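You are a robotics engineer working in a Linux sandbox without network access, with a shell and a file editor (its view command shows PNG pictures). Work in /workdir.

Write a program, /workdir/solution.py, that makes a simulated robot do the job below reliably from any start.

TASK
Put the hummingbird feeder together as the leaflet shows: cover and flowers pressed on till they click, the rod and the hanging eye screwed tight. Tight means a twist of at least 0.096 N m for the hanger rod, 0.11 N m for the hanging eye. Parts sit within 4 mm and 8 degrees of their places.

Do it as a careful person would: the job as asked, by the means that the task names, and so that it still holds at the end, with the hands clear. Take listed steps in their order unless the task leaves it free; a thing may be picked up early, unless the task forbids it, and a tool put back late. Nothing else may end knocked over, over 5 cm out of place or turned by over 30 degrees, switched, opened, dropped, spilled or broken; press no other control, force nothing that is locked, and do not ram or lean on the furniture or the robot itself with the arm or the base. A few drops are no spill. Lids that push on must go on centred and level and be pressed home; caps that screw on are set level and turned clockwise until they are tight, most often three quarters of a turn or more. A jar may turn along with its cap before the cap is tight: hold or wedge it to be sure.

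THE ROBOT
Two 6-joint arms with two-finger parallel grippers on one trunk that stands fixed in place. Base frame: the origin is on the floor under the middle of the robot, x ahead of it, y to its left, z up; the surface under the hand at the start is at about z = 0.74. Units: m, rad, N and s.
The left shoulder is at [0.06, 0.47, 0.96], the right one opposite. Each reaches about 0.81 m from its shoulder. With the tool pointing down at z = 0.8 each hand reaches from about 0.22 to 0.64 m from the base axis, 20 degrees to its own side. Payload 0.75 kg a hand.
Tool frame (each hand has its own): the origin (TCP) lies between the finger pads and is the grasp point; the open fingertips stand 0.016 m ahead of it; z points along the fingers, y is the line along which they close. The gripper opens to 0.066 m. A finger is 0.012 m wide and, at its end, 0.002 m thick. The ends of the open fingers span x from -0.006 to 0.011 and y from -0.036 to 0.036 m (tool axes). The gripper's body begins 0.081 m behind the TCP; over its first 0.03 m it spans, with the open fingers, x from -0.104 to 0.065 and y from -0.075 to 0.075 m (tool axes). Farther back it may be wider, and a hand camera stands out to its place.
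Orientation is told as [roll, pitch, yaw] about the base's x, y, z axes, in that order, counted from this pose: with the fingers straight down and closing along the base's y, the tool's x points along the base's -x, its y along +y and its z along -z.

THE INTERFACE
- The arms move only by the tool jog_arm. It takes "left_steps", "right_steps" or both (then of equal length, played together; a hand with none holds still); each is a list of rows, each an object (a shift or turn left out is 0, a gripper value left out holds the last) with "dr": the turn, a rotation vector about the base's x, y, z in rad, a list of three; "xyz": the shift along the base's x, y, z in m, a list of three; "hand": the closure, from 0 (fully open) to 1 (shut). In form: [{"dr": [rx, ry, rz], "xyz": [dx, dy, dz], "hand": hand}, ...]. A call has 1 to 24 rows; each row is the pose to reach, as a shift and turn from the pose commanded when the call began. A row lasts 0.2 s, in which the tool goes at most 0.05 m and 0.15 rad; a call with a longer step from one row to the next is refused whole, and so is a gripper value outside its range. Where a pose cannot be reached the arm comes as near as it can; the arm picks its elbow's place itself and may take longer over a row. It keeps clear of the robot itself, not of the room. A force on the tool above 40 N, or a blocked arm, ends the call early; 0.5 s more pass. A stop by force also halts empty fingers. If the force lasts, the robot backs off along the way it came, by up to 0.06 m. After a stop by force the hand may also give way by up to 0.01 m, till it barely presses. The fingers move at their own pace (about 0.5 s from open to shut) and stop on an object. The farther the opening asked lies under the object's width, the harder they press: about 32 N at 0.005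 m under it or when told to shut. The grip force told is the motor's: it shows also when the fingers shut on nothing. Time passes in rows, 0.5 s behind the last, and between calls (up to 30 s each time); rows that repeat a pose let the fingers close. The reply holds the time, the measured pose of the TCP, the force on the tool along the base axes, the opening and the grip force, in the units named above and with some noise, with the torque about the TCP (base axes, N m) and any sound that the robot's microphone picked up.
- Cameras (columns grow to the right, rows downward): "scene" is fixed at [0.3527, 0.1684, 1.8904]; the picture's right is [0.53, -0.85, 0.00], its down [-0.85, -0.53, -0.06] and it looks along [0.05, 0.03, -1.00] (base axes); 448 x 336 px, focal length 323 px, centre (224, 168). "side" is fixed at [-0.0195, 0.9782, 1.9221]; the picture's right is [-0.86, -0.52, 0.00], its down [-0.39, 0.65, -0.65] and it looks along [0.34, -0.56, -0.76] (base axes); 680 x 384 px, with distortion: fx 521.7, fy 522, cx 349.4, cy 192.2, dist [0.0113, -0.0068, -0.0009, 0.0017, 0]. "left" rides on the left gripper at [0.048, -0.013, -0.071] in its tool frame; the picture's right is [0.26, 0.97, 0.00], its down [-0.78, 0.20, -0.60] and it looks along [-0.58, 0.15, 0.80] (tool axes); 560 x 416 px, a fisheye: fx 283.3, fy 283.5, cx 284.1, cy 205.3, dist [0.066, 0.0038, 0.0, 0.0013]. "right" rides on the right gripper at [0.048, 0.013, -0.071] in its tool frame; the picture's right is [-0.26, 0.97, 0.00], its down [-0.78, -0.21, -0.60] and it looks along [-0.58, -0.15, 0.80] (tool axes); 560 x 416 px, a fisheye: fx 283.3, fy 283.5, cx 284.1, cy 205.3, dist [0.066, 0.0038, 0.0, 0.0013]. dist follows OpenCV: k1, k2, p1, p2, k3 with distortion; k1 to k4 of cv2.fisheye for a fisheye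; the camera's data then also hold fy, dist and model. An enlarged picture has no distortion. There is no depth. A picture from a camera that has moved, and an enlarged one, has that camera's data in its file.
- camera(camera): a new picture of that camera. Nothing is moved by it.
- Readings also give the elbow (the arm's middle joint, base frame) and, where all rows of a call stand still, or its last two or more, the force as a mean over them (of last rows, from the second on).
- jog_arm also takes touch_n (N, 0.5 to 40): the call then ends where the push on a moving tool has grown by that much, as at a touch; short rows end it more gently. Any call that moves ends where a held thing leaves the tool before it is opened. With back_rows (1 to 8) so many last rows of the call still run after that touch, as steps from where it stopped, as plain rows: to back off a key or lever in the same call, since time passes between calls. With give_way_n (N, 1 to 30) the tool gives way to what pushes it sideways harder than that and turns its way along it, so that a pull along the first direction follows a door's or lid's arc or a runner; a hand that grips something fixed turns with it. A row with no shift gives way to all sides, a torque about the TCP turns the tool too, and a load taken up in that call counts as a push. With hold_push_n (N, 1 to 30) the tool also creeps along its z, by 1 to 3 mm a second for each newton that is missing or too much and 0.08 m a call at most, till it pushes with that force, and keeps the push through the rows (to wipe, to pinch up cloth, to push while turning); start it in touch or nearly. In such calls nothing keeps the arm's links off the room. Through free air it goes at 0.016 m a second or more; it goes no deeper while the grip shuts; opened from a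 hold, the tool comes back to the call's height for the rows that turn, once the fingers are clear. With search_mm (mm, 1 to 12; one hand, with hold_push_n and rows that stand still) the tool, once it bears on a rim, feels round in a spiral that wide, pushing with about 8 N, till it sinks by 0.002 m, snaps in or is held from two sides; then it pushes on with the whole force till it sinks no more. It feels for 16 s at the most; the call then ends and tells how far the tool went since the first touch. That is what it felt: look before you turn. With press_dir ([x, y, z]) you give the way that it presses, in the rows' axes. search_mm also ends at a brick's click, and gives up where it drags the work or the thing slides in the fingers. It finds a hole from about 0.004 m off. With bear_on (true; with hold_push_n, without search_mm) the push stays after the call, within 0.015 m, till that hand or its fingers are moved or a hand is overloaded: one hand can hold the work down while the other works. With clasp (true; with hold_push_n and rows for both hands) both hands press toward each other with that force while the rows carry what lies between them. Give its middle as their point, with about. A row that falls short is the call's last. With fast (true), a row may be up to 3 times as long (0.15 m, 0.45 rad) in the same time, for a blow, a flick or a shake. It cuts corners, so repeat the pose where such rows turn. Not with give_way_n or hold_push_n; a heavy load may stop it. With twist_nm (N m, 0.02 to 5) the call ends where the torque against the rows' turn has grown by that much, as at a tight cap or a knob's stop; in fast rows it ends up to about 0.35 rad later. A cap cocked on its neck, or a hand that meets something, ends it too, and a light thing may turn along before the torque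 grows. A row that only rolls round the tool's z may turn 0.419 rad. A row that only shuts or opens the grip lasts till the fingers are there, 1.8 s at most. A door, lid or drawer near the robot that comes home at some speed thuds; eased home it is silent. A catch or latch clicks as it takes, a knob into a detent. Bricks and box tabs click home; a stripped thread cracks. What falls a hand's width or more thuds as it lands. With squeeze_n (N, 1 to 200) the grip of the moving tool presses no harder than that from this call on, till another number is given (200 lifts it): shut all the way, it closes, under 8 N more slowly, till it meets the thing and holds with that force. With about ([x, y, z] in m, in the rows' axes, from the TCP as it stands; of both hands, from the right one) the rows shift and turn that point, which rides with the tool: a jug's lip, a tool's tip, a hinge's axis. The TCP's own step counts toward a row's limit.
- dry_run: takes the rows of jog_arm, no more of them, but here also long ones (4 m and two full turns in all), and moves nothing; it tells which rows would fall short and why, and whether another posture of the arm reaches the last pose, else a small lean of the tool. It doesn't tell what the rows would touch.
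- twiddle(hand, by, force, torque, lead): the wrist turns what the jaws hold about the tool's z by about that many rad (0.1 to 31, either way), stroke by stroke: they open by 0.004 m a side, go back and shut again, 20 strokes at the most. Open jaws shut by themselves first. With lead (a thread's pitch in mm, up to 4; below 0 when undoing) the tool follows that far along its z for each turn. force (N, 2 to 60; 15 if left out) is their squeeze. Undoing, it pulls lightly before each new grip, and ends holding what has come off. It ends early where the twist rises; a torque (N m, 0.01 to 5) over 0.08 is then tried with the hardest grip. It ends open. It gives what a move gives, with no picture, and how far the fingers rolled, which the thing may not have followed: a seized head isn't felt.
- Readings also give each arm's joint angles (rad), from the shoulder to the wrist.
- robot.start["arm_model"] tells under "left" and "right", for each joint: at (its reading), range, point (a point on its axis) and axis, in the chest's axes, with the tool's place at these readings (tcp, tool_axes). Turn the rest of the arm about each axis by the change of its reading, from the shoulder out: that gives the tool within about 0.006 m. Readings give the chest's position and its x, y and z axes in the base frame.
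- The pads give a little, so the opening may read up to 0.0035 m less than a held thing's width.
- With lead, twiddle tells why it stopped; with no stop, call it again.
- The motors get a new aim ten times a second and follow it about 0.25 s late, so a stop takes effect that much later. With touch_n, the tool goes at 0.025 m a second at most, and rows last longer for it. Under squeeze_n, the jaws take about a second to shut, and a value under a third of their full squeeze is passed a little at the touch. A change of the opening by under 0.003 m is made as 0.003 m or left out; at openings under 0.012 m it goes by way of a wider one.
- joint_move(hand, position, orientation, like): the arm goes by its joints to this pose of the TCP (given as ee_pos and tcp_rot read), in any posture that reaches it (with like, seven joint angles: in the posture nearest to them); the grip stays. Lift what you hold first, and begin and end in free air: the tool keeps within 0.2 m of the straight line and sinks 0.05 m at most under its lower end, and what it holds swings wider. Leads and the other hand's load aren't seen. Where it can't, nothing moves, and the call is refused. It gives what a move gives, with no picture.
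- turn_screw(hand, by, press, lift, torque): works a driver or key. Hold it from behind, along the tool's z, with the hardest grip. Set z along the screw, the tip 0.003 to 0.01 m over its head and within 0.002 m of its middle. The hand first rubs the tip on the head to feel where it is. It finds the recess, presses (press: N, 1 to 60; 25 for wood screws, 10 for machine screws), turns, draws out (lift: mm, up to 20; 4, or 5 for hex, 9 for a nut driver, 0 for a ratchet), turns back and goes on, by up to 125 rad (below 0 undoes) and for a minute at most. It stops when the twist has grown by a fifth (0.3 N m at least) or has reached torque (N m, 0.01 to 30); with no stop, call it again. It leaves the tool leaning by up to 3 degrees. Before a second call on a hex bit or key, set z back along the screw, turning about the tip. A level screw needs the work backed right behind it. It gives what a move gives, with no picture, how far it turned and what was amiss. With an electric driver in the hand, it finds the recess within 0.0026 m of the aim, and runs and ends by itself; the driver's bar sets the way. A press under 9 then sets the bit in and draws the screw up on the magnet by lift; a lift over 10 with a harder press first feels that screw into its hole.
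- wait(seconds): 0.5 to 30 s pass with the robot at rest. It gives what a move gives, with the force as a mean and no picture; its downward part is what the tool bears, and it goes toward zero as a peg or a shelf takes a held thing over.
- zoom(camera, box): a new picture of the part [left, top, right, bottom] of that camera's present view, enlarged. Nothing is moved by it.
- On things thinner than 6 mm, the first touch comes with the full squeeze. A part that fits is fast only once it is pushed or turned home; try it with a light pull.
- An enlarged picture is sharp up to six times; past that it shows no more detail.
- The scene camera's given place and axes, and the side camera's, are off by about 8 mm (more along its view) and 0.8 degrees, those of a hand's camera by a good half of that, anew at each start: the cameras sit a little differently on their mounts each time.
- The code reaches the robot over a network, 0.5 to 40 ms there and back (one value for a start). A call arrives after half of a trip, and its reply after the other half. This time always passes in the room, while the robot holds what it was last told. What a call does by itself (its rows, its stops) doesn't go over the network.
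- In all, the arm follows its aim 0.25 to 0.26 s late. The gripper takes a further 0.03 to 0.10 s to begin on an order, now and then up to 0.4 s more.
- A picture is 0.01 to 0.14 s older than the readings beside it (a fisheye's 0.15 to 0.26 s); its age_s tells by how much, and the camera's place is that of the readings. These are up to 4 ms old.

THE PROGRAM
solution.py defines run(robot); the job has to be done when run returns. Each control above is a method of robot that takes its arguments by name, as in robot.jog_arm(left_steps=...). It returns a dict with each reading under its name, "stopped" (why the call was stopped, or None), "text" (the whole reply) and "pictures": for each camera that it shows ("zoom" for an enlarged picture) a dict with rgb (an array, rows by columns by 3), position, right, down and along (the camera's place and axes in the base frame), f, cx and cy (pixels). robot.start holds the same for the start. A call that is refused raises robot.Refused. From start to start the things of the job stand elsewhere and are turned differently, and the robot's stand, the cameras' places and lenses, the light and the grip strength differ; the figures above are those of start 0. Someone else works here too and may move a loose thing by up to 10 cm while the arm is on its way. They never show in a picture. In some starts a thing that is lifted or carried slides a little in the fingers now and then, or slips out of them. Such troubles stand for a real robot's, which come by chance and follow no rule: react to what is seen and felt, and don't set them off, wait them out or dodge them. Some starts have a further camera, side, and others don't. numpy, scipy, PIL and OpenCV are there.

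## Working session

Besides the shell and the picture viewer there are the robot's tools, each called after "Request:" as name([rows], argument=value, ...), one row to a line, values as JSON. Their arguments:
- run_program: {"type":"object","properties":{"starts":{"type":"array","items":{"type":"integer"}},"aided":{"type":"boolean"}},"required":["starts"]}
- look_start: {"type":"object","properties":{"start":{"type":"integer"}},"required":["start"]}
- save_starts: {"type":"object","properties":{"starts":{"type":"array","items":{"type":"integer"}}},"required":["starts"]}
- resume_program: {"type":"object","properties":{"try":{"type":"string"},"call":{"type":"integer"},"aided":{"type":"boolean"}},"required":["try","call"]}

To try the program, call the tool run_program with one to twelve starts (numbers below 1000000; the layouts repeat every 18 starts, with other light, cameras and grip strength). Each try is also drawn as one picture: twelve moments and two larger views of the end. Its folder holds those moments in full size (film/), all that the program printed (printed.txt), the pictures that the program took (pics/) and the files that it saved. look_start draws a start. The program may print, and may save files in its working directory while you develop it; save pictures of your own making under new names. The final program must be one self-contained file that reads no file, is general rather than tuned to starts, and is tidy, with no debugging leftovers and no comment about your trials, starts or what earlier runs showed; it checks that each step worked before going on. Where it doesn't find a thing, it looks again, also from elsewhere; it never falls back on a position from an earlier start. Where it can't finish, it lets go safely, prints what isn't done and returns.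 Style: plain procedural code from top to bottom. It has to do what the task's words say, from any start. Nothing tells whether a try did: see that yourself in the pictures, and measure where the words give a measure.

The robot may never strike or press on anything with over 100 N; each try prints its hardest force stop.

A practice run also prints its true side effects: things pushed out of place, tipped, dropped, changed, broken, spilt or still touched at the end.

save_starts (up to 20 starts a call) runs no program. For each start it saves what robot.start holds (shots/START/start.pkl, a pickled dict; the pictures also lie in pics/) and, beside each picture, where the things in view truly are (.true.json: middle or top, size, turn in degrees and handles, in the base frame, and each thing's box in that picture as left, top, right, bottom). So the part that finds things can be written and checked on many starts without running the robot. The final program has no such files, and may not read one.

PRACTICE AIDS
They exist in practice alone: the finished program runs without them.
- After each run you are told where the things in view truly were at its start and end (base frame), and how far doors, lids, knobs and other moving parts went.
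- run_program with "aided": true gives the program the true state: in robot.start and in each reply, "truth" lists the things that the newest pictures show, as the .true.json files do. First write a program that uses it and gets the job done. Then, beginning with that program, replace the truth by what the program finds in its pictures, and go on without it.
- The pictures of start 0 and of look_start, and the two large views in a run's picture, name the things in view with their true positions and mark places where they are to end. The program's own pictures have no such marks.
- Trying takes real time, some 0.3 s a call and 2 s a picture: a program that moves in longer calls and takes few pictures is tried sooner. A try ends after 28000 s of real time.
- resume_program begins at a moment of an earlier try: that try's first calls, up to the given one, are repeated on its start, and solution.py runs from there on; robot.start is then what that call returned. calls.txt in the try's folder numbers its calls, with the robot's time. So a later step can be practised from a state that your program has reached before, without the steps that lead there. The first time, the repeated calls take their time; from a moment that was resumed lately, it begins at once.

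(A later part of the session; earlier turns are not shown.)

```bash
cd /workdir; cat src/35_fit.py src/40_find.py src/50_calib.py
```

```text
# ---------------------------------------------------------------- fitting outlines

CONTRAST = dict(red=(1, -1, 0), gold=(0, 1, -1), clear=(-1, 0, 1))
DARK = 0.24
GAMMA = 2.2


def find_edges(view, colour, places, ways, reach):
    """Search across an outline for the edge of a material: its offset in pixels, and whether it was found."""
    offsets = np.arange(-reach - 3, reach + 3.1, 0.5)
    colours = sample(balanced(view), places[:, None] + ways[:, None] * offsets[:, None])
    share = colour_share(colours, colour)
    tint = np.log(colours + 0.06) @ np.float32(CONTRAST[colour])
    count = len(offsets) - 12

    def mean(values, first, last):
        return sum(values[:, k:k + count] for k in range(first, last)) / (last - first)

    if reach > 3:
        score = mean(share, 1, 6) - mean(share, 7, 12)
        good = score > 0.45
        score = score - 0.25 * np.abs(offsets[6:-6]) / reach
    else:
        step = mean(tint, 2, 6) - mean(tint, 7, 11)
        peak = np.pad((step[:, 1:-1] >= step[:, :-2]) & (step[:, 1:-1] >= step[:, 2:]), ((0, 0), (1, 1)))
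        good = peak & (step > (0.05 if colour == 'clear' else 0.12)) & (mean(share, 9, 13) < 0.4)
        score = good * (1 + np.minimum(step, 0.4) - 0.1 * np.abs(offsets[6:-6]))
    if colour == 'red':
        good &= mean(colour_share(colours, 'gold'), 9, 13) < 0.6
    rows, best = np.arange(len(places)), (score + good).argmax(axis=1)
    across = colours[rows[:, None], best[:, None] + np.arange(13)] ** GAMMA
    inner, outer = across[:, 1:3].mean(axis=1), across[:, 10:12].mean(axis=1)
    change = inner - outer - 0.6 * (inner - outer).mean(axis=1, keepdims=True)
    cover = ((across[:, 2:11] - outer[:, None]) * change[:, None]).sum(axis=2)
    cover /= np.maximum(((inner - outer) * change).sum(axis=1, keepdims=True), 1e-5)
    found = good[rows, best] & (outer.max(axis=1) > DARK ** GAMMA)
    return offsets[best + 6] + 0.5 * (np.clip(cover, 0, 1).sum(axis=1) - 4.5), found


def match(view, kind, pose, reach, camera=None):
    """Lay a part's outline on a picture: how far its edges lie off, and how a twist of the part would move them."""
    seen = inverse(view['pose'] if camera is None else camera) @ pose
    shape = KINDS[kind]
    size = view['f'] * max(shape.radius, shape.height / 3) / np.linalg.norm(seen[:3, 3])
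    points, normals = outline(kind, inverse(seen)[:3, 3], int(np.clip(5 * size, 40, 700)))
    X = apply(seen, points)
    places = pixels(view, X)
    ways = (pixels(view, X + 1e-5 * normals @ seen[:3, :3].T) - places) / 1e-5
    keep = (X[:, 2] > 0.02) & np.all((places > 5) & (places < np.array(view['rgb'].shape[1::-1]) - 6), axis=1)
    if not keep.any():
        return SimpleNamespace(off=np.zeros(0), effect=np.zeros((0, 6)), total=len(keep), absent=0)
    places, scale, ways = places[keep], np.linalg.norm(ways[keep], axis=1), unit(ways[keep])
    off, found = find_edges(view, shape.colour, places, ways, reach)
    inside = sample(balanced(view), places[:, None] - ways[:, None] * [[2], [5]])
    material = np.max([colour_share(inside, colour) for colour in {shape.colour, 'red', 'gold'}], axis=(0, 2))
    absent = ~found & (material < 0.2) & (inside[:, 0].max(axis=1) > 1.5 * DARK)
    points, normals = apply(pose, points[keep]), normals[keep] @ pose[:3, :3].T
    effect = np.c_[np.cross(points, normals), normals] * scale[:, None]
    return SimpleNamespace(off=off[found], effect=effect[found], total=len(keep), absent=absent.sum(),places=places,found=found,local=apply(inverse(pose),points)[found],normal=(normals@pose[:3,:3])[found],scale=scale[found])


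def weights(off, reach):
    return 1 / (1 + (off / (0.25 * reach)) ** 2) / (0.5 * reach) ** 2


def fit(views, kind, pose, spread, reaches, pivot=None):
    """Move a part from pose, as far as spread allows about pivot's axes or its own, until its outline fits.

    Gives the pose and a score: the share of the outline that is seen, less the share that is plainly not there."""
    x, prior = np.zeros(6), np.diag(np.asarray(spread, float) ** -2)
    pivot = pose if pivot is None else pivot

    def pose_of(y):
        return pivot @ twist(y) @ inverse(pivot) @ pose
    for reach in reaches:
        matches = [match(view, kind, pose_of(x), reach) for view in views]
        off = np.concatenate([m.off for m in matches])
        effect = np.vstack([m.effect for m in matches]) @ twist_jacobian(pose_of, x)
        weight, step = weights(0.3 * off, reach), np.zeros(6)
        for _ in range(5):
            step = np.linalg.solve(effect.T * weight @ effect + prior, effect.T * weight @ off - prior @ x)
            weight = weights(off - effect @ step, reach)
        x = x + step
    confirmed = np.sum(np.abs(off - effect @ step) < 1.0)
    return pose_of(x), (confirmed - sum(m.absent for m in matches)) / max(1, sum(m.total for m in matches))


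# ---------------------------------------------------------------- finding the parts from above

AREA_LOW, AREA_HIGH = np.array([0.22, -0.45]), np.array([0.82, 0.76])
COUNTS = dict(ring=1, cover=1, bowl=1, moat=1, rod=1, flower=5, eye=1)
BANDS = dict(ring=(89, 93, 97, 103), cover=(0, 62, 70, 76), bowl=(0, 58, 68, 76), moat=(0, 22, 30, 35),
             flower=(0, 12, 18, 22), eye=(0, 8, 20, 24))
TRAY_HALF = np.array([0.165, 0.14])
RIM = 0.014


def scene_views():
    square = 0.17 * corners((-1, -1, 0), (1, 1, 0))
    return [close_view('scene', square + (x, y, TRAY)) for x in (0.39, 0.65) for y in (-0.3, 0.0, 0.3, 0.6)]


def map_point(cell, height):
    return np.array([*(AREA_LOW + np.asarray(cell) * MM), height])


def map_cells(points):
    return np.round((np.asarray(points)[..., :2] - AREA_LOW) / MM).astype(int)


def grown(mask, cells):
    return cv2.distanceTransform((~mask).astype(np.uint8), cv2.DIST_L2, 5) <= cells


def footprint(points):
    mask = np.zeros(map_cells(AREA_HIGH), np.uint8)
    return cv2.fillConvexPoly(mask, cv2.convexHull(map_cells(points)[:, ::-1].astype(np.int32)), 1) > 0


def tray_distance(tray, points):
    """How far points lie outside a tray's edge; below 0 within it."""
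    return (np.abs(apply(inverse(tray), points)[..., :2]) - TRAY_HALF).max(axis=-1)


def find_trays(image):
    white = cv2.resize(colour_share(image, 'white'), None, fx=0.5, fy=0.5, interpolation=cv2.INTER_AREA)
    grid = np.moveaxis(np.mgrid[-125:126, -125:126, :1], 0, -1)[:, :, 0] * 2 * MM
    yaws, scores = np.radians(np.arange(-20, 21, 2)), []
    for yaw in yaws:
        off = tray_distance(frame(turn(UP * yaw)), grid)
        inner, outer = (off < 0) & (off > -0.015), (off > 0) & (off < 0.015)
        scores.append(cv2.filter2D(white, -1, inner / inner.sum() - outer / outer.sum(), borderType=cv2.BORDER_CONSTANT))
    scores, trays = np.array(scores), []
    while len(trays) < 2 and scores.max() > 0.4:
        k, row, column = np.unravel_index(scores.argmax(), scores.shape)
        trays.append(frame(turn(UP * yaws[k]), map_point((2 * row + 0.5, 2 * column + 0.5), TABLE)))
        scores[:, max(0, row - 130):row + 130, max(0, column - 130):column + 130] = 0
    return trays


def support(point):
    """The height of the table or tray under a point."""
    return TRAY if any(tray_distance(tray, point) < -0.003 for tray in world.trays) else TABLE


def map_table(views):
    """Note how much flat room there is at each cell, and points on the trays' rims and on foreign things."""
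    image = top_view(views, AREA_LOW, AREA_HIGH, TRAY + 0.004)
    world.trays = find_trays(image)
    grid = np.moveaxis(np.mgrid[:image.shape[0], :image.shape[1], :1], 0, -1)[:, :, 0] * MM + (*AREA_LOW, TABLE)
    off = np.min([tray_distance(tray, grid) for tray in world.trays] + [np.ones(image.shape[:2])], axis=0)
    wood = (image[..., 0] > 0.7) & (image[..., 2] < 0.86 * image[..., 0]) & (image[..., 1] > 0.7 * image[..., 0])
    labels = cv2.connectedComponents((~grown(~wood, 3)).astype(np.uint8))[1]
    table = footprint(grid[(labels == np.bincount(labels[labels > 0]).argmax()) | (off < 0)][::7])
    known = wood | (off < 0.012)
    for part in world.parts:
        known |= grown(footprint(apply(part.pose, KINDS[part.kind].cloud)), 16)
    depth = cv2.distanceTransform((table & ~known).astype(np.uint8), cv2.DIST_L2, 5) * MM
    foreign, rim = depth > 0.012, (off < 0.002) & (off > -0.009)
    world.room = cv2.distanceTransform(np.pad(table & ~grown(foreign, 12) & ~rim, 1).astype(np.uint8),
                                       cv2.DIST_L2, 5)[1:-1, 1:-1] * MM
    world.fixed = np.vstack([(grid + RIM * UP)[::3, ::3][rim[::3, ::3]],
                             (grid + 2.5 * depth[..., None] * UP)[::6, ::6][foreign[::6, ::6]]])


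def round_spots(share, kind, count):
    """The cells of the map that look most like a round part of this kind."""
    first, last, out_first, out_last = BANDS[kind]
    radius = np.hypot(*np.mgrid[-out_last:out_last + 1, -out_last:out_last + 1])
    inner, outer = (radius >= first) & (radius <= last), (radius >= out_first) & (radius <= out_last)
    score = cv2.filter2D(share, -1, inner / inner.sum() - outer / outer.sum())
    spots = []
    while len(spots) < count and score.max() > 0.35:
        spots.append(np.unravel_index(score.argmax(), score.shape))
        cv2.circle(score, (int(spots[-1][1]), int(spots[-1][0])), last + 8, 0, -1)
    return spots


def lying_pose(kind, middle, angle):
    """A part on its side, its top toward angle."""
    R = turn(UP * angle) @ turn([0, np.pi / 2, 0])
    return frame(R, middle - R[:, 2] * KINDS[kind].height / 2)


def rod_guesses(share):
    brass = cv2.blur(share, (3, 3)) > 0.3
    labels = cv2.connectedComponents(grown(brass, 11).astype(np.uint8))[1] * brass
    guesses = []
    for label in np.flatnonzero(np.bincount(labels.ravel()) > 400)[1:]:
        cells = np.argwhere(labels == label)
        way = np.linalg.eigh(np.cov(cells.T))[1][:, 1]
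        along = (cells - cells.mean(axis=0)) @ way
        if 100 < np.ptp(along) < 180:
            middle = map_point(cells.mean(axis=0) + way * (along.max() + along.min()) / 2, TRAY + 0.009)
            guesses.append([lying_pose('rod', middle, np.arctan2(way[1], way[0]) + flip) for flip in (0, np.pi)])
    return guesses


def upright_guesses(share, kind):
    period = dict(ring=0.4, cover=0.4, flower=0.4, eye=1.0).get(kind)
    yaws = np.arange(6) * period * np.pi / 6 if period else [0.0]
    return [[frame(turn(UP * yaw), map_point(spot, support(map_point(spot, 0)))) for yaw in yaws]
            for spot in round_spots(share, kind, COUNTS[kind] + 2)]


def best_view(views, point):
    return max(views, key=lambda view: np.minimum(project(view, point), view['rgb'].shape[1::-1] - project(view, point)).min())


def resting_spread(pose, height=0.0006):
    """How a part that stands or lies on a level top may differ from a guess, about its own axes."""
    level = np.abs(pose[2, :3]) > 0.7
    return np.r_[np.where(level, 0.3, 0.003), np.where(level, height, 0.01)]


def detect(views, wanted):
    """Find so many parts of each kind in the scene camera's pictures."""
    image = top_view(views, AREA_LOW, AREA_HIGH, TRAY + 0.011)
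    shares = {colour: colour_share(image, colour) for colour in CONTRAST}
    found = []
    for kind in [kind for kind in COUNTS if kind in wanted]:
        share = shares[KINDS[kind].colour]
        fits = []
        for guesses in rod_guesses(share) if kind == 'rod' else upright_guesses(share, kind):
            view = best_view(views, guesses[0][:3, 3])
            fits.append(max((fit([view], kind, pose, resting_spread(pose), (8, 5, 3, 2, 2)) for pose in guesses),
                            key=lambda result: result[1]))
        for pose, score in sorted(fits, key=lambda result: -result[1])[:wanted[kind]]:
            if score > 0.15:
                found.append(SimpleNamespace(kind=kind, pose=pose, seated=False, hole=None))
                share[footprint(apply(pose, KINDS[kind].cloud))] = 0
    return found


# ---------------------------------------------------------------- learning the arms' and cameras' errors

ARM_SPREAD = np.repeat([0.04, 0.015, 0.01, 0.008, 0.005], [6, 3, 3, 3, 3])
SHOT_SPREAD = np.repeat([0.002, 0.0004], 3)
SCENE_SPREAD = np.repeat([0.015, 0.012], 3)


def looking_pose(side, target, axes, distance):
    """The tool's pose at which its camera has target in the clear part of its picture."""
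    camera = target - axes @ unit(np.array([-0.28, 0.0, 1.0])) * distance
    return frame(axes, camera - axes @ world.arms[side].mount[:3, 3])


def survey_poses(side, count):
    """Poses that look at the parts and differ so much that the arm's errors can be told apart."""
    places = lambda *kinds: [part.pose[:3, 3] for part in world.parts if part.kind in kinds]
    cover, flowers = places('cover')[0], np.mean(places('flower'), axis=0)
    targets = [(cover + flowers) / 2, flowers, cover] + places('ring' if side == 'left' else 'moat')
    cloud, random, choices = obstacles(), np.random.default_rng(0), []
    for _ in range(4000):
        yaw, lean, roll = random.uniform((-np.pi, -0.6, -0.5), (np.pi, 0.8, 0.5))
        T = looking_pose(side, targets[random.integers(len(targets))], tool_axes(yaw, lean) @ turn([roll, 0, 0]),
                         random.uniform(0.19, 0.27))
        q = joints_for(side, T)
        if (len(choices) < 150 and within_limits(q + 0.1) and within_limits(q - 0.2) and abs(q[3]) < 1.3
                and clearance(T, OPEN, cloud) > 0.06):
            camera = inverse(true_camera(side, q))
            effect = twist_jacobian(lambda errors: camera @ true_camera(side, q, errors), np.zeros(18))
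            choices.append((T, q, effect * ARM_SPREAD / SHOT_SPREAD[:, None]))
    known, chosen = np.eye(18), []
    for _ in range(count):
        best = max(range(len(choices)), key=lambda k: np.linalg.slogdet(known + choices[k][2].T @ choices[k][2])[1])
        known += choices[best][2].T @ choices[best][2]
        chosen.append(choices.pop(best)[:2])
    poses, here = [], joints(side)
    while chosen:
        T, here = chosen.pop(int(np.argmin([np.abs(q - here).sum() for _, q in chosen])))
        poses.append(T)
    return poses


def rough_aim(view):
    """The turn of a hand's camera that lays the known parts best over their colours in its picture."""
    turns = np.radians(np.mgrid[-9:9.1:1.5, -9:9.1:1.5, -4:4.1:4].reshape(3, -1).T)
    matrices, score = Rotation.from_rotvec(turns).as_matrix(), -0.5 * np.linalg.norm(turns, axis=1)
    for colour in ('red', 'gold'):
        share = cv2.GaussianBlur(colour_share(balanced(view), colour), (0, 0), 3)
        for part in [part for part in world.parts if KINDS[part.kind].colour == colour]:
            cloud = KINDS[part.kind].cloud
            points = apply(inverse(view['pose']) @ part.pose, cloud[::len(cloud) // 30])
            score = score + np.sqrt(KINDS[part.kind].radius / 0.014) * sample(share, pixels(view, points @ matrices)).mean(axis=1)
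    return np.r_[turns[score.argmax()], 0, 0, 0]


def adjust(views, parts, reaches):
    """Fit the errors of the arms and the scene camera, and the parts' places, to all pictures at once."""
    spreads = dict(left=ARM_SPREAD, right=ARM_SPREAD, scene=SCENE_SPREAD)
    values = dict(left=world.arms['left'].errors, right=world.arms['right'].errors, scene=world.scene_errors)
    origins = [part.pose for part in parts]
    for k, part in enumerate(parts):
        spreads[k], values[k] = resting_spread(part.pose) * (1, 1, 1, 2, 2, 1), np.zeros(6)
        if part.kind == 'flower':
            spreads[k][:2] = 0.05
    for k, view in enumerate(views):
        spreads['shot', k], values['shot', k] = SHOT_SPREAD, view['aim']
    ends = np.cumsum([len(value) for value in values.values()])
    slots = {key: np.arange(end - len(values[key]), end) for key, end in zip(values, ends)}
    x = np.concatenate(list(values.values()))
    for reach in reaches:
        prior = np.concatenate([spreads[key] * (1e-3 if isinstance(key, tuple) and views[key[1]]['camera'] == 'scene' else
                                                max(1, reach - 3) if isinstance(key, tuple) else 1) for key in values]) ** -2
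        H, b = np.diag(prior), -prior * x
        effects = [twist_jacobian(lambda y: origin @ twist(y), x[slots[k]]) for k, origin in enumerate(origins)]
        for n, view in enumerate(views):
            own = np.r_[slots[view['camera']], slots['shot', n]]

            def camera_at(y):
                return camera_pose(view, y[:-6]) @ twist(y[-6:])
            camera, moved = camera_at(x[own]), twist_jacobian(camera_at, x[own])
            view['support'] = 0
            for k, part in enumerate(parts):
                m = match(view, part.kind, origins[k] @ twist(x[slots[k]]), reach, camera)
                if len(m.off) < max(10, m.absent):
                    continue
                weight = weights(m.off * (0.5 if reach > 3 else 1), reach) * 0.5
                J, columns = m.effect @ np.c_[-moved, effects[k]], np.r_[own, slots[k]]
                H[np.ix_(columns, columns)] += J.T * weight @ J
                b[columns] += J.T * weight @ m.off
                view['support'] += np.sum(np.abs(m.off) < 0.7)
        x = x + np.linalg.solve(H, b)
    world.scene_errors = x[slots['scene']]
    for side in SIDES:
        world.arms[side].errors = x[slots[side]]
    for k, part in enumerate(parts):
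        part.pose = origins[k] @ twist(x[slots[k]])
    for k, view in enumerate(views):
        view['aim'], view['pose'] = x[slots['shot', k]], camera_pose(view)


def look_over_table(wanted):
    """Park the arms and find the wanted parts with the scene camera."""
    for side in SIDES:
        withdraw(side)
    views = scene_views()
    if 'scene' not in world.white:
        world.white['scene'] = white_of(np.vstack([view['rgb'] for view in views]))
        world.trays = find_trays(top_view(views, AREA_LOW, AREA_HIGH, TRAY + 0.004))
    return views, detect(views, wanted)


def learn_errors():
    """Look at the parts from many poses and work out where the hands and cameras truly are."""
    views, world.parts = look_over_table(COUNTS)
    for _ in range(3):
        map_table(views)
        marks = [part for part in world.parts if part.kind != 'bowl']
        for view in views:
            view['aim'] = np.zeros(6)
        for side in SIDES:
            shots = []
            for T in survey_poses(side, 12):
                travel(side, T, margin=0.04)
                shots.append(wide_view(side))
            withdraw(side)
            world.white[side] = white_of(np.vstack([view['rgb'] for view in shots]))
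            for batch in (shots[:2], shots[2:5], shots[5:]):
                for view in batch:
                    view['pose'] = camera_pose(view)
                    view['aim'] = rough_aim(view)
                views += batch
                adjust(views, marks, (12, 9, 6, 4, 3))
        adjust(views, marks, (3, 2, 2, 2))
        world.trays = find_trays(top_view(views[:8], AREA_LOW, AREA_HIGH, TRAY + 0.004))
        note('survey', [v['support'] for v in views[8:]], np.degrees(np.std([v['aim'][:3] for v in views[8:]],0)))
        views, world.parts = look_over_table(COUNTS)
        if all(any(part.kind == mark.kind and gap(middle(part), middle(mark)) < 0.005 for part in world.parts)
               for mark in marks):
            break
    map_table(views)
```

```bash
cd /workdir; cat src/60_handle.py
```

```text
# ---------------------------------------------------------------- planning grips

# height of the grip on the part, how far the fingertips' lowest corner reaches past it, width there, opening to come with
HOLDS = dict(bowl=(26, 9, 17.4, 34), ring=(7.3, 4.5, 5.7, 18), cover=(21, 7, 32, 46), flower=(20, 6.5, 26, 40),
             rod=(46, 4.3, 18, 30), moat=(13, 8, 50, 64), eye=(11, 7, 17.6, 34))
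LEANS = dict(bowl=(-30, 30), ring=(0, 0), cover=(-50, 50), flower=(-50, 50), rod=(-90, -45), moat=(-50, 50), eye=(-50, 50))
HOVER = 0.045


def grasp_pose(kind, yaw, lean):
    """The tool's pose in the part's axes; the rod is taken as it lies, the other parts as they stand."""
    height, past = np.array(HOLDS[kind][:2]) * MM
    R = tool_axes(yaw, lean)
    down = (np.sign(lean) * heading(yaw) if kind == 'rod' else -UP) @ R
    ahead = (past - TIP_HALF * abs(down[0])) / down[2]
    point = height * UP + (0.092 * heading(yaw - np.pi / 2) if kind == 'ring' else 0)
    return frame(R, point + R @ (0 if kind == 'eye' else -TIP[0], 0, ahead - TIP[2]))


def grasp_yaws(part):
    if part.kind == 'eye':
        return np.radians([90, 270])
    if part.kind == 'flower':
        return np.radians(np.arange(18, 360, 36))
    if part.kind == 'ring':
        return np.radians(np.arange(5) * 72 + 126)
    if part.kind == 'rod':
        upward = np.arctan2(part.pose[2, 1], part.pose[2, 0])
        return upward + np.radians(np.r_[-20:21:5, 160:201:5])
    return np.radians(np.arange(0, 360, 15))


def grasp_leans(part):
    low, high = LEANS[part.kind]
    return np.radians(np.arange(low, high + 1, 5 if part.kind == 'rod' else 10))


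def posture_cost(side, T, width, cloud, least=0.002):
    """How awkward it is to come down to the pose T; inf where it cannot be done."""
    cost = 0.0
    for height in (0, HOVER):
        q = joints_for(side, shifted(T, height * UP))
        if not within_limits(q):
            return np.inf
        cost = max(cost, 0.3 * abs(q[3]) + 0.05 * abs(q[5]) + 1.5 * max(0, 0.9 - q[2]) + 1.5 * max(0, 0.7 - q[4]))
    room = min(clearance(shifted(T, height * UP), width, cloud) for height in (0, 0.015, 0.03))
    lean = angle_between(T[:3, 2], -UP)
    cost += sum(gap(T[:3, 3], failed[:3, 3]) < 0.02 and turn_between(T, failed) < 0.5 for failed in world.failed)
    return cost + 40 * max(0, 0.01 - room) + 0.7 * lean ** 2 + 0.15 * lean if room > least else np.inf


def best_pick(side, part, lean, cloud):
    width = HOLDS[part.kind][3] * MM
    return min((posture_cost(side, part.pose @ grasp_pose(part.kind, yaw, lean), width, cloud), yaw)
               for yaw in grasp_yaws(part))


def best_drop(side, kind, grasp, seat, cloud):
    """The cost and the tool's pose for setting a part so held on a seat, turned about the upright as suits the arm."""
    width, centre = (HOLDS[kind][2] + 10) * MM, frame(None, apply(seat, (0, 0, KINDS[kind].height / 2)))
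    poses = [centre @ frame(turn(UP * yaw)) @ inverse(centre) @ seat @ grasp for yaw in np.radians(np.arange(0, 360, 12))]
    return min(((posture_cost(side, T, width, cloud), T) for T in poses), key=lambda choice: choice[0])


def plan_move(part, seats, leans):
    """The cheapest way to take the part to one of the seats: cost, side, lean and the seat's key."""
    cloud, best = obstacles(part), (np.inf, None, None, None)
    picks = sorted((*best_pick(side, part, lean, cloud), side, lean) for side in SIDES for lean in leans)
    for cost, yaw, side, lean in picks:
        for key, seat in seats.items():
            if cost < best[0]:
                total = cost + best_drop(side, part.kind, grasp_pose(part.kind, yaw, lean), seat, cloud)[0]
                best = (total, side, lean, key) if total < best[0] else best
    return best


# ---------------------------------------------------------------- choosing places

def free_spots(part, room, apart):
    """Level places with so much room from rims and edges, and so far apart from the other parts."""
    spots = AREA_LOW + np.argwhere(world.room[::10, ::10] > room) * 10 * MM
    for other in world.parts:
        if other is not part:
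            axis = apply(other.pose, np.linspace(0, KINDS[other.kind].height, 8)[:, None] * UP)
            distance = np.linalg.norm(spots[:, None] - axis[:, :2], axis=2).min(axis=1)
            spots = spots[distance > KINDS[other.kind].radius + apart]
    return spots


def shoulder_gap(side, spots):
    return np.linalg.norm(spots[..., :2] - world.arms[side].shoulder[:2], axis=-1)


def moved_to(part, spot):
    """The part's pose if it stood at the spot as it stands now."""
    here, there = middle(part), np.r_[spot, 0]
    return shifted(part.pose, (there - here) * (1, 1, 0) + (support(there) - support(here)) * UP)


def best_spots(spots, costs, count):
    """The cheapest few spots, no two of them close together."""
    chosen = []
    for spot in spots[np.argsort(costs)]:
        if len(chosen) < count and all(gap(spot, other) > 0.03 for other in chosen):
            chosen.append(spot)
    return chosen


def site_cost(spots):
    """The left arm has to stand upright over the feeder; the right one should reach it as well as may be."""
    return shoulder_gap('right', spots) + 10 * np.maximum(0, np.abs(shoulder_gap('left', spots) - 0.45) - 0.06)


def plan_relay(part, seats, leans):
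    """Where to put a part first so that it can go on to a seat from there: cost, side, lean and place."""
    radius = max(KINDS[part.kind].radius, KINDS[part.kind].height / 2)
    spots = free_spots(part, radius + 0.015, radius + 0.03)
    near = min(SIDES, key=lambda side: shoulder_gap(side, middle(part)))
    costs = np.maximum(*[np.abs(shoulder_gap(side, spots) - 0.4) for side in ('left', near)])
    start, best = part.pose, (np.inf, None, None, None)
    for count, spot in enumerate(best_spots(spots, costs, 16)):
        place = moved_to(part, spot)
        cost, side, lean, _ = plan_move(part, {0: place}, grasp_leans(part))
        if cost < best[0]:
            part.pose = place
            cost += plan_move(part, seats, leans)[0]
            part.pose = start
            best = (cost, side, lean, place) if cost < best[0] else best
        if count >= 3 and np.isfinite(best[0]):
            break
    return best


# ---------------------------------------------------------------- looking at parts from near by

def box_of(part, margin):
    cloud = KINDS[part.kind].cloud
    return apply(part.pose, corners(cloud.min(axis=0) - margin, cloud.max(axis=0) + margin))


def reaches(view, part, off):
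    """Ever shorter search lengths for a part that may lie so far off."""
    reach = off * view['f'] / np.linalg.norm(middle(part) - view['pose'][:3, 3])
    return [r for r in (40, 28, 20, 14, 10, 7) if r < reach] + [7, 5, 3, 3, 2, 2]


def locate(view, part, spread, off, least=0.15, pivot=None, twists=((0, 0, 0),)):
    pivot = part.pose if pivot is None else pivot
    starts = [pivot @ frame(turn(spin)) @ inverse(pivot) @ part.pose for spin in twists]
    pose, score = max((fit([view], part.kind, start, spread, reaches(view, part, far), pivot)
                       for start in starts for far in (off, 0.4 * off)), key=lambda result: result[1])
    note('locate', part.kind, round(score, 2), 1000 * (pose - part.pose)[:3, 3], np.degrees(turn_vector(pose[:3, :3] @ part.pose[:3, :3].T)), view=view, parts=[(part.kind, pose)])
    if score < least:
        raise Trouble(f'the {part.kind} is not where it was')
    part.pose = pose


def look_at(side, part, off=0.005):
    spins = [-0.4, 0, 0.4] if part.kind == 'flower' else [0]
    locate(close_view(side, box_of(part, off + 0.003)), part, resting_spread(part.pose, 2e-5), off,
           twists=[(0, 0, spin) for spin in spins])


def look_in_hand(side, part, *more):
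    """See how the part sits in the fingers; gives the picture, which also holds the points in more."""
    part.pose = tool(side) @ part.in_hand
    view = wide_view(side) if part.kind == 'ring' else close_view(side, np.vstack([box_of(part, 0.004), *more]))
    hand = true_tool(side, view['joints'])
    twists = [(0, 0, spin) for spin in (np.arange(-4, 5) * 0.08 if part.kind == 'ring' else [0])]
    locate(view, part, (0.02, 0.05, 0.1, 0.002, 0.0005, 0.0003), 0.004, 0.05, hand @ frame(None, 0.7 * TIP), twists)
    part.in_hand = inverse(hand) @ part.pose
    return view


def the(kind):
    return next(part for part in world.parts if part.kind == kind)


def feeder_base():
    """The part of the feeder that tells best where it stands."""
    return the('cover') if the('cover').seated else the('bowl')


def look_at_feeder(view, off=0.004, least=0.05):
    base = feeder_base()
    before = base.pose
    locate(view, base, resting_spread(base.pose, 2e-5) * (0.1, 0.1, 1, 1, 1, 1), off, least)
    for part in world.parts:
        if part.seated and part is not base:
            part.pose = base.pose @ inverse(before) @ part.pose


def look_down_on(side, part, distance):
    """Hold the camera straight over a part and take a picture of it."""
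    withdraw(SIDES[side == 'left'])
    cloud = obstacles()
    poses = [looking_pose(side, middle(part), tool_axes(yaw, -0.27), distance) for yaw in np.radians(np.arange(0, 360, 20))]
    cost, T = min(((posture_cost(side, T, OPEN, cloud) + 0.1 * turn_between(T, tool(side)), T) for T in poses),
                  key=lambda choice: choice[0])
    if not np.isfinite(cost):
        raise Trouble(f'the {side} hand cannot look down on the {part.kind}')
    set_opening(side, OPEN)
    travel(side, T)
    return close_view(side, box_of(part, 0.012))


# ---------------------------------------------------------------- taking, carrying and setting down

def lower(side, depth, force):
    """Go straight down by depth, or until something is touched; tells whether it was."""
    start, count = tool(side), int(max(depth, 0) / 0.003) + 1
    path = [joints_for(side, shifted(start, -depth * UP * min(1, k / count))) for k in range(1, count + 2)]
    stopped = follow(side, path, touch_n=force)
    note('lower', round(1000 * depth, 1), 1000 * (tool(side) - start)[:3, 3], stopped, world.reading[side + '_force'])
    return bool(stopped)


def press(side, force, seconds=1.2, **options):
    """Push straight down with the given force; the push stays."""
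    start = tool(side)
    reply = call('jog_arm', **{side + '_steps': [dict(xyz=[0, 0, 0])] * round(seconds / 0.2)}, hold_push_n=force, press_dir=[0, 0, -1], **options)
    note('press', force, options, 1000 * (tool(side) - start)[:3, 3], reply['stopped'], reply[side + '_force'], world.heard)


def check_grip(side, kind):
    if abs(opening(side) - HOLDS[kind][2] * MM + 0.001) > 0.004:
        raise Trouble(f'the {kind} is not between the fingers')


def pick_pose(side, part, lean):
    cost, yaw = best_pick(side, part, lean, obstacles(part))
    if not np.isfinite(cost):
        raise Trouble(f'the {side} hand cannot get at the {part.kind}')
    return part.pose @ grasp_pose(part.kind, yaw, lean)


def take(side, part, lean):
    """Come down over a part, look at it once more, and close the fingers on it."""
    note('TAKE', part.kind, side, np.degrees(lean), 1000 * middle(part))
    withdraw(SIDES[side == 'left'])
    set_opening(side, OPEN)
    travel(side, shifted(pick_pose(side, part, lean), HOVER * UP))
    look_at(side, part)
    goal = pick_pose(side, part, lean)
    set_opening(side, HOLDS[part.kind][3] * MM)
    if turn_between(tool(side), goal) > 0.1:
        travel(side, shifted(goal, HOVER * UP))
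    settle(side, shifted(goal, 0.015 * UP), 0.001, 3)
    if lower(side, tool(side)[2, 3] - goal[2, 3], 8) and tool(side)[2, 3] > goal[2, 3] + 0.004:
        world.failed.append(goal)
        raise Trouble(f'the fingers met something beside the {part.kind}')
    set_opening(side, 0)
    note('grip', 1000 * (tool(side) - goal)[:3, 3], opening(side), world.reading[side + '_gripper_force'])
    check_grip(side, part.kind)
    world.arms[side].load = part
    part.in_hand = inverse(tool(side)) @ part.pose
    part.in_hand[1, 3] -= (inverse(tool(side)) @ goal)[1, 3]


def aimed(side, part, seat):
    """The tool's pose that puts the held part on the seat, turned about the upright as it is now."""
    centre = frame(None, (0, 0, KINDS[part.kind].height / 2))
    offset = (tool(side) @ part.in_hand)[:3, :3] @ seat[:3, :3].T
    yaw = np.arctan2(offset[1, 0] - offset[0, 1], offset[0, 0] + offset[1, 1])
    return frame(turn(UP * yaw) @ seat[:3, :3], (seat @ centre)[:3, 3]) @ inverse(part.in_hand @ centre)


def carry_over(side, part, seat, height):
    cost, goal = best_drop(side, part.kind, inverse(part.in_hand), seat, obstacles(part))
    if not np.isfinite(cost):
        raise Trouble(f'the {side} hand cannot bring the {part.kind} to its place')
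    check_free(side, line_to(side, shifted(tool(side), 0.02 * UP), 0.01))
    travel(side, shifted(goal, height * UP), part)
    check_grip(side, part.kind)


def let_go(side, part, seat):
    """Open the fingers on a part that rests on the seat, and draw them away."""
    pose = aimed(side, part, seat) @ part.in_hand
    part.pose = pose if part.seated else shifted(pose, (tool(side) @ part.in_hand - pose)[:3, 3] * (1, 1, 0))
    set_opening(side, (HOLDS[part.kind][2] + 12) * MM)
    world.arms[side].load = None
    away = -tool(side)[:3, 2] * 0.05 + 0.01 * UP if part.seated and part.kind == 'rod' else HOVER * UP
    check_free(side, line_to(side, shifted(tool(side), away)))


def set_down(side, part, place):
    """Stand the held part on the table or a tray, and see where it has come to rest."""
    carry_over(side, part, place, 0.02)
    look_in_hand(side, part)
    settle(side, shifted(aimed(side, part, place), 0.008 * UP), 0.002, 3)
    lower(side, 0.016, 4)
    let_go(side, part, place)
    set_opening(side, OPEN)
    look_at(side, part)
```

```bash
cd /workdir; cat src/70_steps.py; cat dev/tail.py dev/r10.py dev/r13.py dev/d.py dev/sub.py
```

```text
# ---------------------------------------------------------------- putting parts on the feeder

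# height on the feeder's base part when home; how far above that a part first meets the feeder, and comes to rest
SEATS = dict(ring=(12.6, 21.4, 0), cover=(27.5, 6.5, 1.7), flower=(3.5, 7.5, 0.5), rod=(-4.2, 31, 7.6),
             moat=(100, 31.7, 0), eye=(124, 8, 5))


def seat_of(kind, hole=None):
    place = np.eye(4) if hole is None else fifths(0.044)[hole]
    return feeder_base().pose @ shifted(place, SEATS[kind][0] * MM * UP)


def fetch(part, holes=(None,)):
    """Take the part in the hand that can bring it home, by way of a nearer place if need be; gives hand and hole."""
    seats = {hole: seat_of(part.kind, hole) for hole in holes}
    leans = [0.0] if part.kind == 'eye' else grasp_leans(part)
    cost, side, lean, hole = plan_move(part, seats, leans)
    if not np.isfinite(cost):
        cost, side, lean, place = plan_relay(part, seats, leans)
        if np.isfinite(cost):
            take(side, part, lean)
            set_down(side, part, place)
            cost, side, lean, hole = plan_move(part, seats, leans)
    note('PLAN', part.kind, cost, side, lean, hole)
    if not np.isfinite(cost):
        raise Trouble(f'no hand can bring the {part.kind} to the feeder')
    if part.kind == 'cover':
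        look_at_feeder(look_down_on(side, the('bowl'), 0.19), least=0.3)
    take(side, part, lean)
    return side, hole


def insert(side, part, hole=None):
    """Line the held part up over its seat by sight, and lower it till it rests there."""
    mouth, rest = np.array(SEATS[part.kind][1:]) * MM
    carry_over(side, part, seat_of(part.kind, hole), mouth + 0.018)
    if part.kind == 'eye':
        swing_to(side, np.r_[joints(side)[:5], STROKE_START])
    for attempt in range(3):
        for _ in range(2):
            view = look_in_hand(side, part, box_of(feeder_base(), 0.005))
            if part.kind != 'cover':
                look_at_feeder(view)
            goal = aimed(side, part, seat_of(part.kind, hole))
            settle(side, shifted(goal, (mouth + 0.004) * UP), 0.0005)
            note('settled', 1000 * (tool(side) - goal)[:3, 3])
        world.heard = []
        lower(side, mouth + 0.008, 4)
        note('z', 1000 * (tool(side) - goal)[:3, 3])
        if tool(side)[2, 3] > goal[2, 3] + rest + 0.003 and part.kind != 'ring':
            press(side, 10, search_mm=3)
            note('z', 1000 * (tool(side) - goal)[:3, 3])
        check_grip(side, part.kind)
        if tool(side)[2, 3] < goal[2, 3] + rest + 0.003 or clicked():
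            return
        check_free(side, line_to(side, shifted(goal, (mouth + 0.018) * UP), 0.01))
    raise Trouble(f'the {part.kind} does not go onto its seat')


def clicked():
    return any(word in sound for sound in world.heard for word in ('snap', 'click'))


def press_home(side, part):
    for force in (10, 16, 22, 28, 34):
        if not clicked():
            press(side, force)
    press(side, 1)
    if not clicked():
        raise Trouble(f'the {part.kind} did not click')


def leave_on_feeder(side, part, hole=None):
    part.seated, part.hole = True, hole
    let_go(side, part, seat_of(part.kind, hole))


# ---------------------------------------------------------------- screwing

# twist asked for, pitch, height of the fingertips on the part, and the turn of the hand back to a new grip
THREADS = dict(rod=(0.096, 1.25 * MM, 94 * MM, 1.5 * np.pi), eye=(0.11, 1.0 * MM, 4 * MM, np.pi))
STROKE_START, STROKE_END = -2.5, 2.2
TWIST_MARGIN = 0.06


def roll(side, axis, angles, push, **options):
    """Turn the hand about its axis while it pushes; gives the twist that it then bears, and whether it was stopped."""
    reply = call('jog_arm', **{side + '_steps': [dict(dr=(axis * angle).tolist()) for angle in angles]},
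                 hold_push_n=push, **options)
    note('roll', round(angles[-1], 2), round(joints(side)[5], 2), 1000 * tool(side)[:3, 3], round(-axis @ reply[side + '_moment'], 3), reply[side + '_force'], opening(side), reply['stopped'], world.heard)
    return -axis @ reply[side + '_moment'], bool(reply['stopped'])


def upright_pose(side, part, left, wrist):
    """The tool straight over a part that has so far left to go down its thread, with this angle of the wrist."""
    point = apply(seat_of(part.kind), (0, 0, left + THREADS[part.kind][2] + TIP[2]))
    T = frame(tool_axes(0.0), point)
    for _ in range(2):
        T = T @ frame(turn(UP * (wrist - joints_for(side, T)[5])))
    return T


def grip_anew(side, part, left, wrist):
    """See where the feeder stands now, and close the open fingers round the part."""
    look_at_feeder(close_view(side, box_of(feeder_base(), 0.008)), 0.006)
    goal = upright_pose(side, part, left, wrist)
    settle(side, goal, 0.001, 4)
    set_opening(side, 0)
    note('regrip', 1000 * (tool(side) - goal)[:3, 3], opening(side))
    check_grip(side, part.kind)


def stroke(side, wanted, push):
    """Turn the held part on while pressing the feeder onto the table; tells whether it bore the wanted twist."""
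    axis = forward(side, joints(side) + world.arms[side].lead)[:3, 2]
    while joints(side)[5] < STROKE_END - 0.1:
        angle = min(STROKE_END - joints(side)[5], 3.0)
        angles = np.linspace(0, angle, int(angle / 0.16) + 2)[1:]
        borne, stopped = roll(side, axis, [*angles, angle, angle, angle], push, twist_nm=0.1)
        if stopped or borne > 0.1:
            twists = [1.0, 1.0]
            while len(twists) < 11 and max(twists[-2:]) > 0.09:
                twists.append(roll(side, axis, [0.04, 0.08, 0.08, 0.08, 0.08], push + 3)[0])
                if sum(twist > wanted for twist in twists[2:]) == 2:
                    return True
            if len(twists) == 11 or abs(opening(side) - 0.017) > 0.003:
                return False
    return False


def screw_tight(side, part):
    """Turn a part that the fingers hold from above, stroke by stroke, until it is tight."""
    tight, pitch, _, back = THREADS[part.kind]
    left, push = SEATS[part.kind][2] * MM, 5
    while left > -3 * pitch:
        start = joints(side)[5]
        done = stroke(side, tight + TWIST_MARGIN, push)
        left -= (joints(side)[5] - start) / (2 * np.pi) * pitch
        note('STROKE', done, 1000 * left)
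        press(side, 1)
        set_opening(side, 0.046)
        world.arms[side].load, part.seated, part.pose = None, True, shifted(seat_of(part.kind), max(left, 0) * UP)
        if done:
            check_free(side, line_to(side, shifted(tool(side), 0.05 * UP)))
            return
        push = min(push + 2, 11) if left < 0 else push
        lifted = joints_for(side, shifted(tool(side), 0.012 * UP))
        wrist = lifted[5] - back if lifted[5] - back > JOINT_LOW[5] + 0.1 else lifted[5]
        check_free(side, follow(side, [lifted, *np.linspace(lifted, np.r_[lifted[:5], wrist], 34)[1:]]))
        grip_anew(side, part, max(left, 0), wrist)
    raise Trouble(f'the {part.kind} does not come tight')


# ---------------------------------------------------------------- the steps of the leaflet

def place_bowl():
    """Stand the bowl where the ring has room and the arms can work over it."""
    bowl = the('bowl')
    for room, apart in ((0.095, 0.125), (0.085, 0.11), (0.075, 0.1)):
        spots = free_spots(bowl, room, apart)
        if len(spots) and site_cost(spots).min() < 1.1:
            break
    if not len(spots):
        raise Trouble('there is no room for the feeder')
    site = spots[site_cost(spots).argmin()]
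    note('SITE', site, room, site_cost(site))
    if gap(site, middle(bowl)) > 0.015:
        place = moved_to(bowl, site)
        cost, side, lean, _ = plan_move(bowl, {0: place}, grasp_leans(bowl))
        if not np.isfinite(cost):
            raise Trouble('no hand can move the bowl')
        take(side, bowl, lean)
        set_down(side, bowl, place)
    bowl.seated = True


def put_on(kind):
    part = the(kind)
    side, _ = fetch(part)
    insert(side, part)
    if kind == 'cover':
        press_home(side, part)
    leave_on_feeder(side, part)
    if kind == 'cover':
        look_at_feeder(look_down_on(side, part, 0.19), least=0.3)


def open_holes():
    return [hole for hole in range(5) if all(part.hole != hole for part in world.parts)]


def press_in_flower():
    loose = [part for part in world.parts if part.kind == 'flower' and not part.seated]
    flower = min(loose, key=lambda part: gap(middle(part), middle(the('cover'))))
    side, hole = fetch(flower, open_holes())
    insert(side, flower, hole)
    press_home(side, flower)
    leave_on_feeder(side, flower, hole)
    KINDS['cover'] = make_cover(open_holes())


def screw_in_rod():
    rod = the('rod')
    left = SEATS['rod'][2] * MM
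    rod.pose = shifted(seat_of('rod'), left * UP)
    withdraw('right')
    set_opening('left', 0.046)
    travel('left', shifted(upright_pose('left', rod, left, STROKE_START), 0.055 * UP))
    grip_anew('left', rod, left, STROKE_START)
    screw_tight('left', rod)


def screw_on_eye():
    eye = the('eye')
    side, _ = fetch(eye)
    insert(side, eye)
    screw_tight(side, eye)

# ---- development only
import pickle as _pk, time as _time
np.set_printoptions(precision=2,suppress=True,linewidth=200)
_call=call; NCALL=[0]; NPIC=[0]
def call(control, **a):
    NCALL[0]+=1
    before={h:read_pose(h) for h in SIDES}
    r=_call(control, **a)
    if 'left_ee_pos' in r:
        for h in SIDES:
            rows=a.get(h+'_steps')
            if rows or a.get('hand')==h:
                want=1000*np.array(rows[-1].get('xyz',(0,0,0))) if rows else np.zeros(3)
                got=1000*(read_pose(h)-before[h])[:3,3]
                o={k:v for k,v in a.items() if not k.endswith('_steps')}
                open('trace.txt','a').write(f"[{NCALL[0]}] {control} {h[0]} n={len(rows or [])} want {want} got {got} F {r[h+'_force']} M {r[h+'_moment']} gap {r[h+'_finger_gap']} {o} {r['stopped'] or ''} {[x for x in r['text'].splitlines() if not x.startswith(('t:','left','right','chest','stop')) and 'joints allow' not in x]}\n")
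    return r
_follow=follow
def follow(side,path,**o):
    arm=world.arms[side]; q0=joints(side); l0=arm.lead.copy(); aims,lead=aims_along(side,path)
    st=_follow(side,path,**o)
    if getattr(world.robot,'real',1): _pk.dump(dict(n=NCALL[0],side=side,q0=q0,l0=l0,aim=aims[-1],lead=lead,q1=joints(side),goal=path[-1],F=world.reading[side+'_force'],M=world.reading[side+'_moment'],st=st,o=o),open('moves.pkl','ab'))
    return st
def overlay(view,parts,scale=1,cam=None):
    im=cv2.resize(view['rgb'],None,fx=scale,fy=scale,interpolation=cv2.INTER_CUBIC)
    for p in parts:
        m=match(view,p.kind,p.pose,3,cam)
        if not hasattr(m,'places'): continue
        for u,k in zip(m.places,m.found): cv2.circle(im,tuple(np.round(((u+.5)*scale-.5)*8).astype(int).tolist()),6,(0,255,0) if k else (0,80,255),-1,cv2.LINE_AA,3)
    return im
LOG=[]
def note(*a,view=None,parts=()):
    s=' '.join([f'[{NCALL[0]}]']+[str(x) for x in a])
    if view is not None:
        NPIC[0]+=1; name=f'v{NCALL[0]:04d}_{NPIC[0]}'; s+=' '+name
        if getattr(world.robot,'real',1):
            _pk.dump(({k:v for k,v in view.items() if k!='balanced'},parts,{h:tool(h) for h in SIDES}),open(name+'.pkl','wb'))
            cv2.imwrite(name+'.jpg',overlay(view,[SimpleNamespace(kind=k,pose=T) for k,T in parts])[:,:,::-1])
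    LOG.append(s)
    if getattr(world.robot,'real',1): open('log.txt','a').write(s+'\n')
    else: print(s)
def begin(robot):
    world.robot, world.reading = robot, robot.start
    world.scene_errors = np.zeros(6)
    world.lenses = robot.start['pictures']
    world.arms = {side: describe_arm(robot.start, side) for side in SIDES}
    world.fixed = np.zeros((0, 3)); world.parts = []; world.white={}; world.trays=[]; world.heard=[]; world.failed=[]
def checkpoint(name):
    call('wait',seconds=.5)
    _pk.dump((NCALL[0],{k:v for k,v in vars(world).items() if k not in('robot',)}),open(f'state_{name}.pkl','wb')); note('CHECKPOINT',name)
def restore(robot,path):
    NCALL[0],d=_pk.load(open(path,'rb')); vars(world).update(d); world.robot=robot
    for a in world.arms.values():
        if not hasattr(a,'play'): a.play=PLAY.copy(); a.lead=np.zeros(6)
        a.load=getattr(a,'load',None)
    for p in world.parts: p.seated=getattr(p,'seated',False); p.hole=getattr(p,'hole',None); p.pose[:3,:3]=Rotation.from_matrix(p.pose[:3,:3]).as_matrix()
    world.heard=[]; world.failed=getattr(world,'failed',[])
    if any(p.kind=='cover' for p in world.parts): KINDS['cover']=make_cover([] if all(p.seated for p in world.parts if p.kind=='flower') else open_holes())
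    if 'left_ee_pos' in robot.start: world.reading=robot.start
def truth_parts(things):
    out=[]
    for t in things:
        n=t['name'].split()[-1]
        if n not in KINDS: continue
        c=np.array(t['centre']); R=turn(UP*np.radians(t['yaw']-90))
        if n=='rod': R=turn(UP*np.radians(t['yaw']+180))@turn([np.pi/2,0,0])
        out.append(SimpleNamespace(kind=n,pose=frame(R,c-R[:,2]*KINDS[n].height/2)))
    return out
def rel(A,B):
    D=inverse(A)@B; return 1000*D[:3,3], np.degrees(turn_vector(D[:3,:3]))
def tr(side,names=('rod','cover')):
    r=call('camera',camera=side); out=[]
    for t in r.get('truth',[]):
        if t['name'].split()[-1] in names: out.append((t['name'].split()[-1],[round(1000*c) for c in t['centre'][:2]],round(t['yaw']),t['tilt'],t['foot_top_z'],t['centre'][2]))
    return out
def run(robot):
    restore(robot,'/workdir/runs/035_start0/state_moat.pkl'); NCALL[0]=504
    eye=the('eye'); eye.pose=_pk.load(open('/workdir/runs/035_start0/v0504_11.pkl','rb'))[1][0][1]
    world.arms['right'].parked=False; world.arms['right'].lead*=0
    side,_=fetch(eye)
    checkpoint('eyeheld')
    insert(side,eye); note(tr('left',('moat','rod','eye')))
    checkpoint('eyeon')
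    axis = forward(side, joints(side) + world.arms[side].lead)[:3, 2]
    for k in range(3):
        roll(side,axis,np.linspace(0,1.5,11)[1:],5,twist_nm=.1); note(tr('left',('moat','rod','eye')))
import sys,pickle,time; sys.path.insert(0,'/workdir'); sys.path.insert(0,'/workdir/dev')
from solution import *
np.set_printoptions(precision=2,suppress=True,linewidth=170)
STARTS=[0,5,6,12,13,14,15,17]
def load(s):
    D=pickle.load(open(f'/workdir/runs/013_start{s}/tiles.pkl','rb')); begin(SimpleNamespace(start=D['start'],real=0))
    world.white={'scene':white_of(np.vstack([v['rgb'] for v in D['tiles']]))}
    for h in SIDES: world.white[h]=white_of(np.vstack([v['rgb'] for v in D['views'] if v['camera']==h]))
    world.trays=find_trays(top_view(D['tiles'],AREA_LOW,AREA_HIGH,TRAY+.004))
    return D
def show(ims,cols,name='m',w=None):
    ims=[(np.clip(i,0,1.15)*220).astype(np.uint8) if i.dtype!=np.uint8 else i for i in ims]
    if w: ims=[cv2.resize(i,(w,int(w*i.shape[0]/i.shape[1])),interpolation=cv2.INTER_AREA) for i in ims]
    H=max(i.shape[0] for i in ims); W=max(i.shape[1] for i in ims); out=np.zeros((H*((len(ims)+cols-1)//cols),W*cols,3),np.uint8)
    for k,i in enumerate(ims): out[k//cols*H:k//cols*H+i.shape[0],k%cols*W:k%cols*W+i.shape[1]]=i
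    cv2.imwrite(f'/workdir/pics/{name}.png',out[:,:,::-1])
def classes(b):
    return np.dstack([np.maximum(colour_share(b,'red'),colour_share(b,'white')*.5),np.maximum(colour_share(b,'gold'),colour_share(b,'white')*.5),colour_share(b,'clear')])
def centre(p): return apply(p.pose,(0,0,KINDS[p.kind].height/2))
def errs(parts,truth):
    T=truth_parts(truth); out=[]
    for p in parts:
        c=[t for t in T if t.kind==p.kind]
        if c: t=min(c,key=lambda t:np.linalg.norm(centre(t)-centre(p))); out.append(1000*(centre(p)-centre(t)))
        else: out.append(np.full(3,np.nan))
    return np.array(out)
def loadcal(s):
    D=load(s); C=pickle.load(open(f'/workdir/dev/cal{s}.pkl','rb')); world.parts=C['parts']; world.scene_errors=C['scene']
    for h in SIDES: world.arms[h].errors=C['errors'][h]
    for v,a in zip(D['tiles']+D['views'],C['aims']): v['aim']=a; v['pose']=camera_pose(v)@twist(a)
    return D
def groups(rows):
    out={}
    for kind,m in rows:
        for L,N,o,sc in zip(m.local*1000,m.normal,m.off,m.scale):
            r=np.hypot(L[0],L[1]); z=L[2]; nr=(N[0]*L[0]+N[1]*L[1])/max(r,1e-6)
            if kind=='cover' and 30<r<58: key=('hole',round(z,1))
            elif kind=='ring' and r>87: key=('hoop','out' if nr>.3 else 'in' if nr<-.3 else 'flat')
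            elif kind=='ring' and r>69: key=('spoke',0)
            elif kind=='flower' and z>19: key=('petal',round(z,1),round(r*2)/2)
            elif kind=='eye' and z>16.1: key=('hoop','y' if abs(N[0])>.7 else 'out' if N@(L-(0,0,27.5))>0 else 'in')
            else:
                cre=np.abs(np.array(CREASE.get(kind,[]))-z).min()<.01
                key=(round(r,1),round(z,1) if cre else 'side')
            out.setdefault((kind,)+key,[]).append((o,sc/1000))
    for k in sorted(out,key=str):
        a=np.array(out[k])
        if len(a)>60: print(k,len(a),'px %.2f mm %.2f mad %.2f sc %.1f'%(np.median(a[:,0]),np.median(a[:,0]/a[:,1]),np.median(np.abs(a[:,0]-np.median(a[:,0]))),np.median(a[:,1])))
CREASE={k:[z for z,n in zip(*np.unique(np.round(v.rows[np.abs(v.rows[:,1,2]-v.rows[:,2,2])>.01,0,2]*1000,3),return_counts=True))] for k,v in KINDS.items()}
import ana0
def closeups():
    D=loadcal(0); out=[]
    for run in ('004_start0','011_start0'):
        for p in ana0.load('/workdir/runs/'+run)[1]:
            if p['kind']!='zoom': continue
            v=as_view(p['cam'],{k:p[k] for k in ('rgb','position','right','down','along','f','cx','cy')})
            part=min(world.parts,key=lambda q:np.linalg.norm(project(v,centre(q))-280)/50+np.linalg.norm(centre(q)-v['pose'][:3,3])/.05)
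            out.append((v,part,p['file']))
    return out
import glob
def state(run,name):
    restore(SimpleNamespace(start={},real=0),glob.glob(f'/workdir/runs/{run}*/state_{name}.pkl')[0])
def shot(run,n):
    return pickle.load(open(sorted(glob.glob(f'/workdir/runs/{run}*/v{n:04d}_*.pkl'))[0],'rb'))
def P(kind,pose): return SimpleNamespace(kind=kind,pose=pose)
def rel(A,B):
    D=inverse(A)@B; return 1000*D[:3,3], np.degrees(turn_vector(D[:3,:3]))
def moves(run):
    out=[]; f=open(glob.glob(f'/workdir/runs/{run}*/moves.pkl')[0],'rb')
    while True:
        try: out.append(pickle.load(f))
        except EOFError: return out
def sub(path,a,b,count=1):
    path='/workdir/'+path
    s=open(path).read(); assert a in s,(path,a); open(path,'w').write(s.replace(a,b,count))
def between(path,a,b,new):
    path='/workdir/'+path
    s=open(path).read(); i=s.index(a); j=s.index(b,i) if b else len(s); open(path,'w').write(s[:i]+new+s[j:])
```

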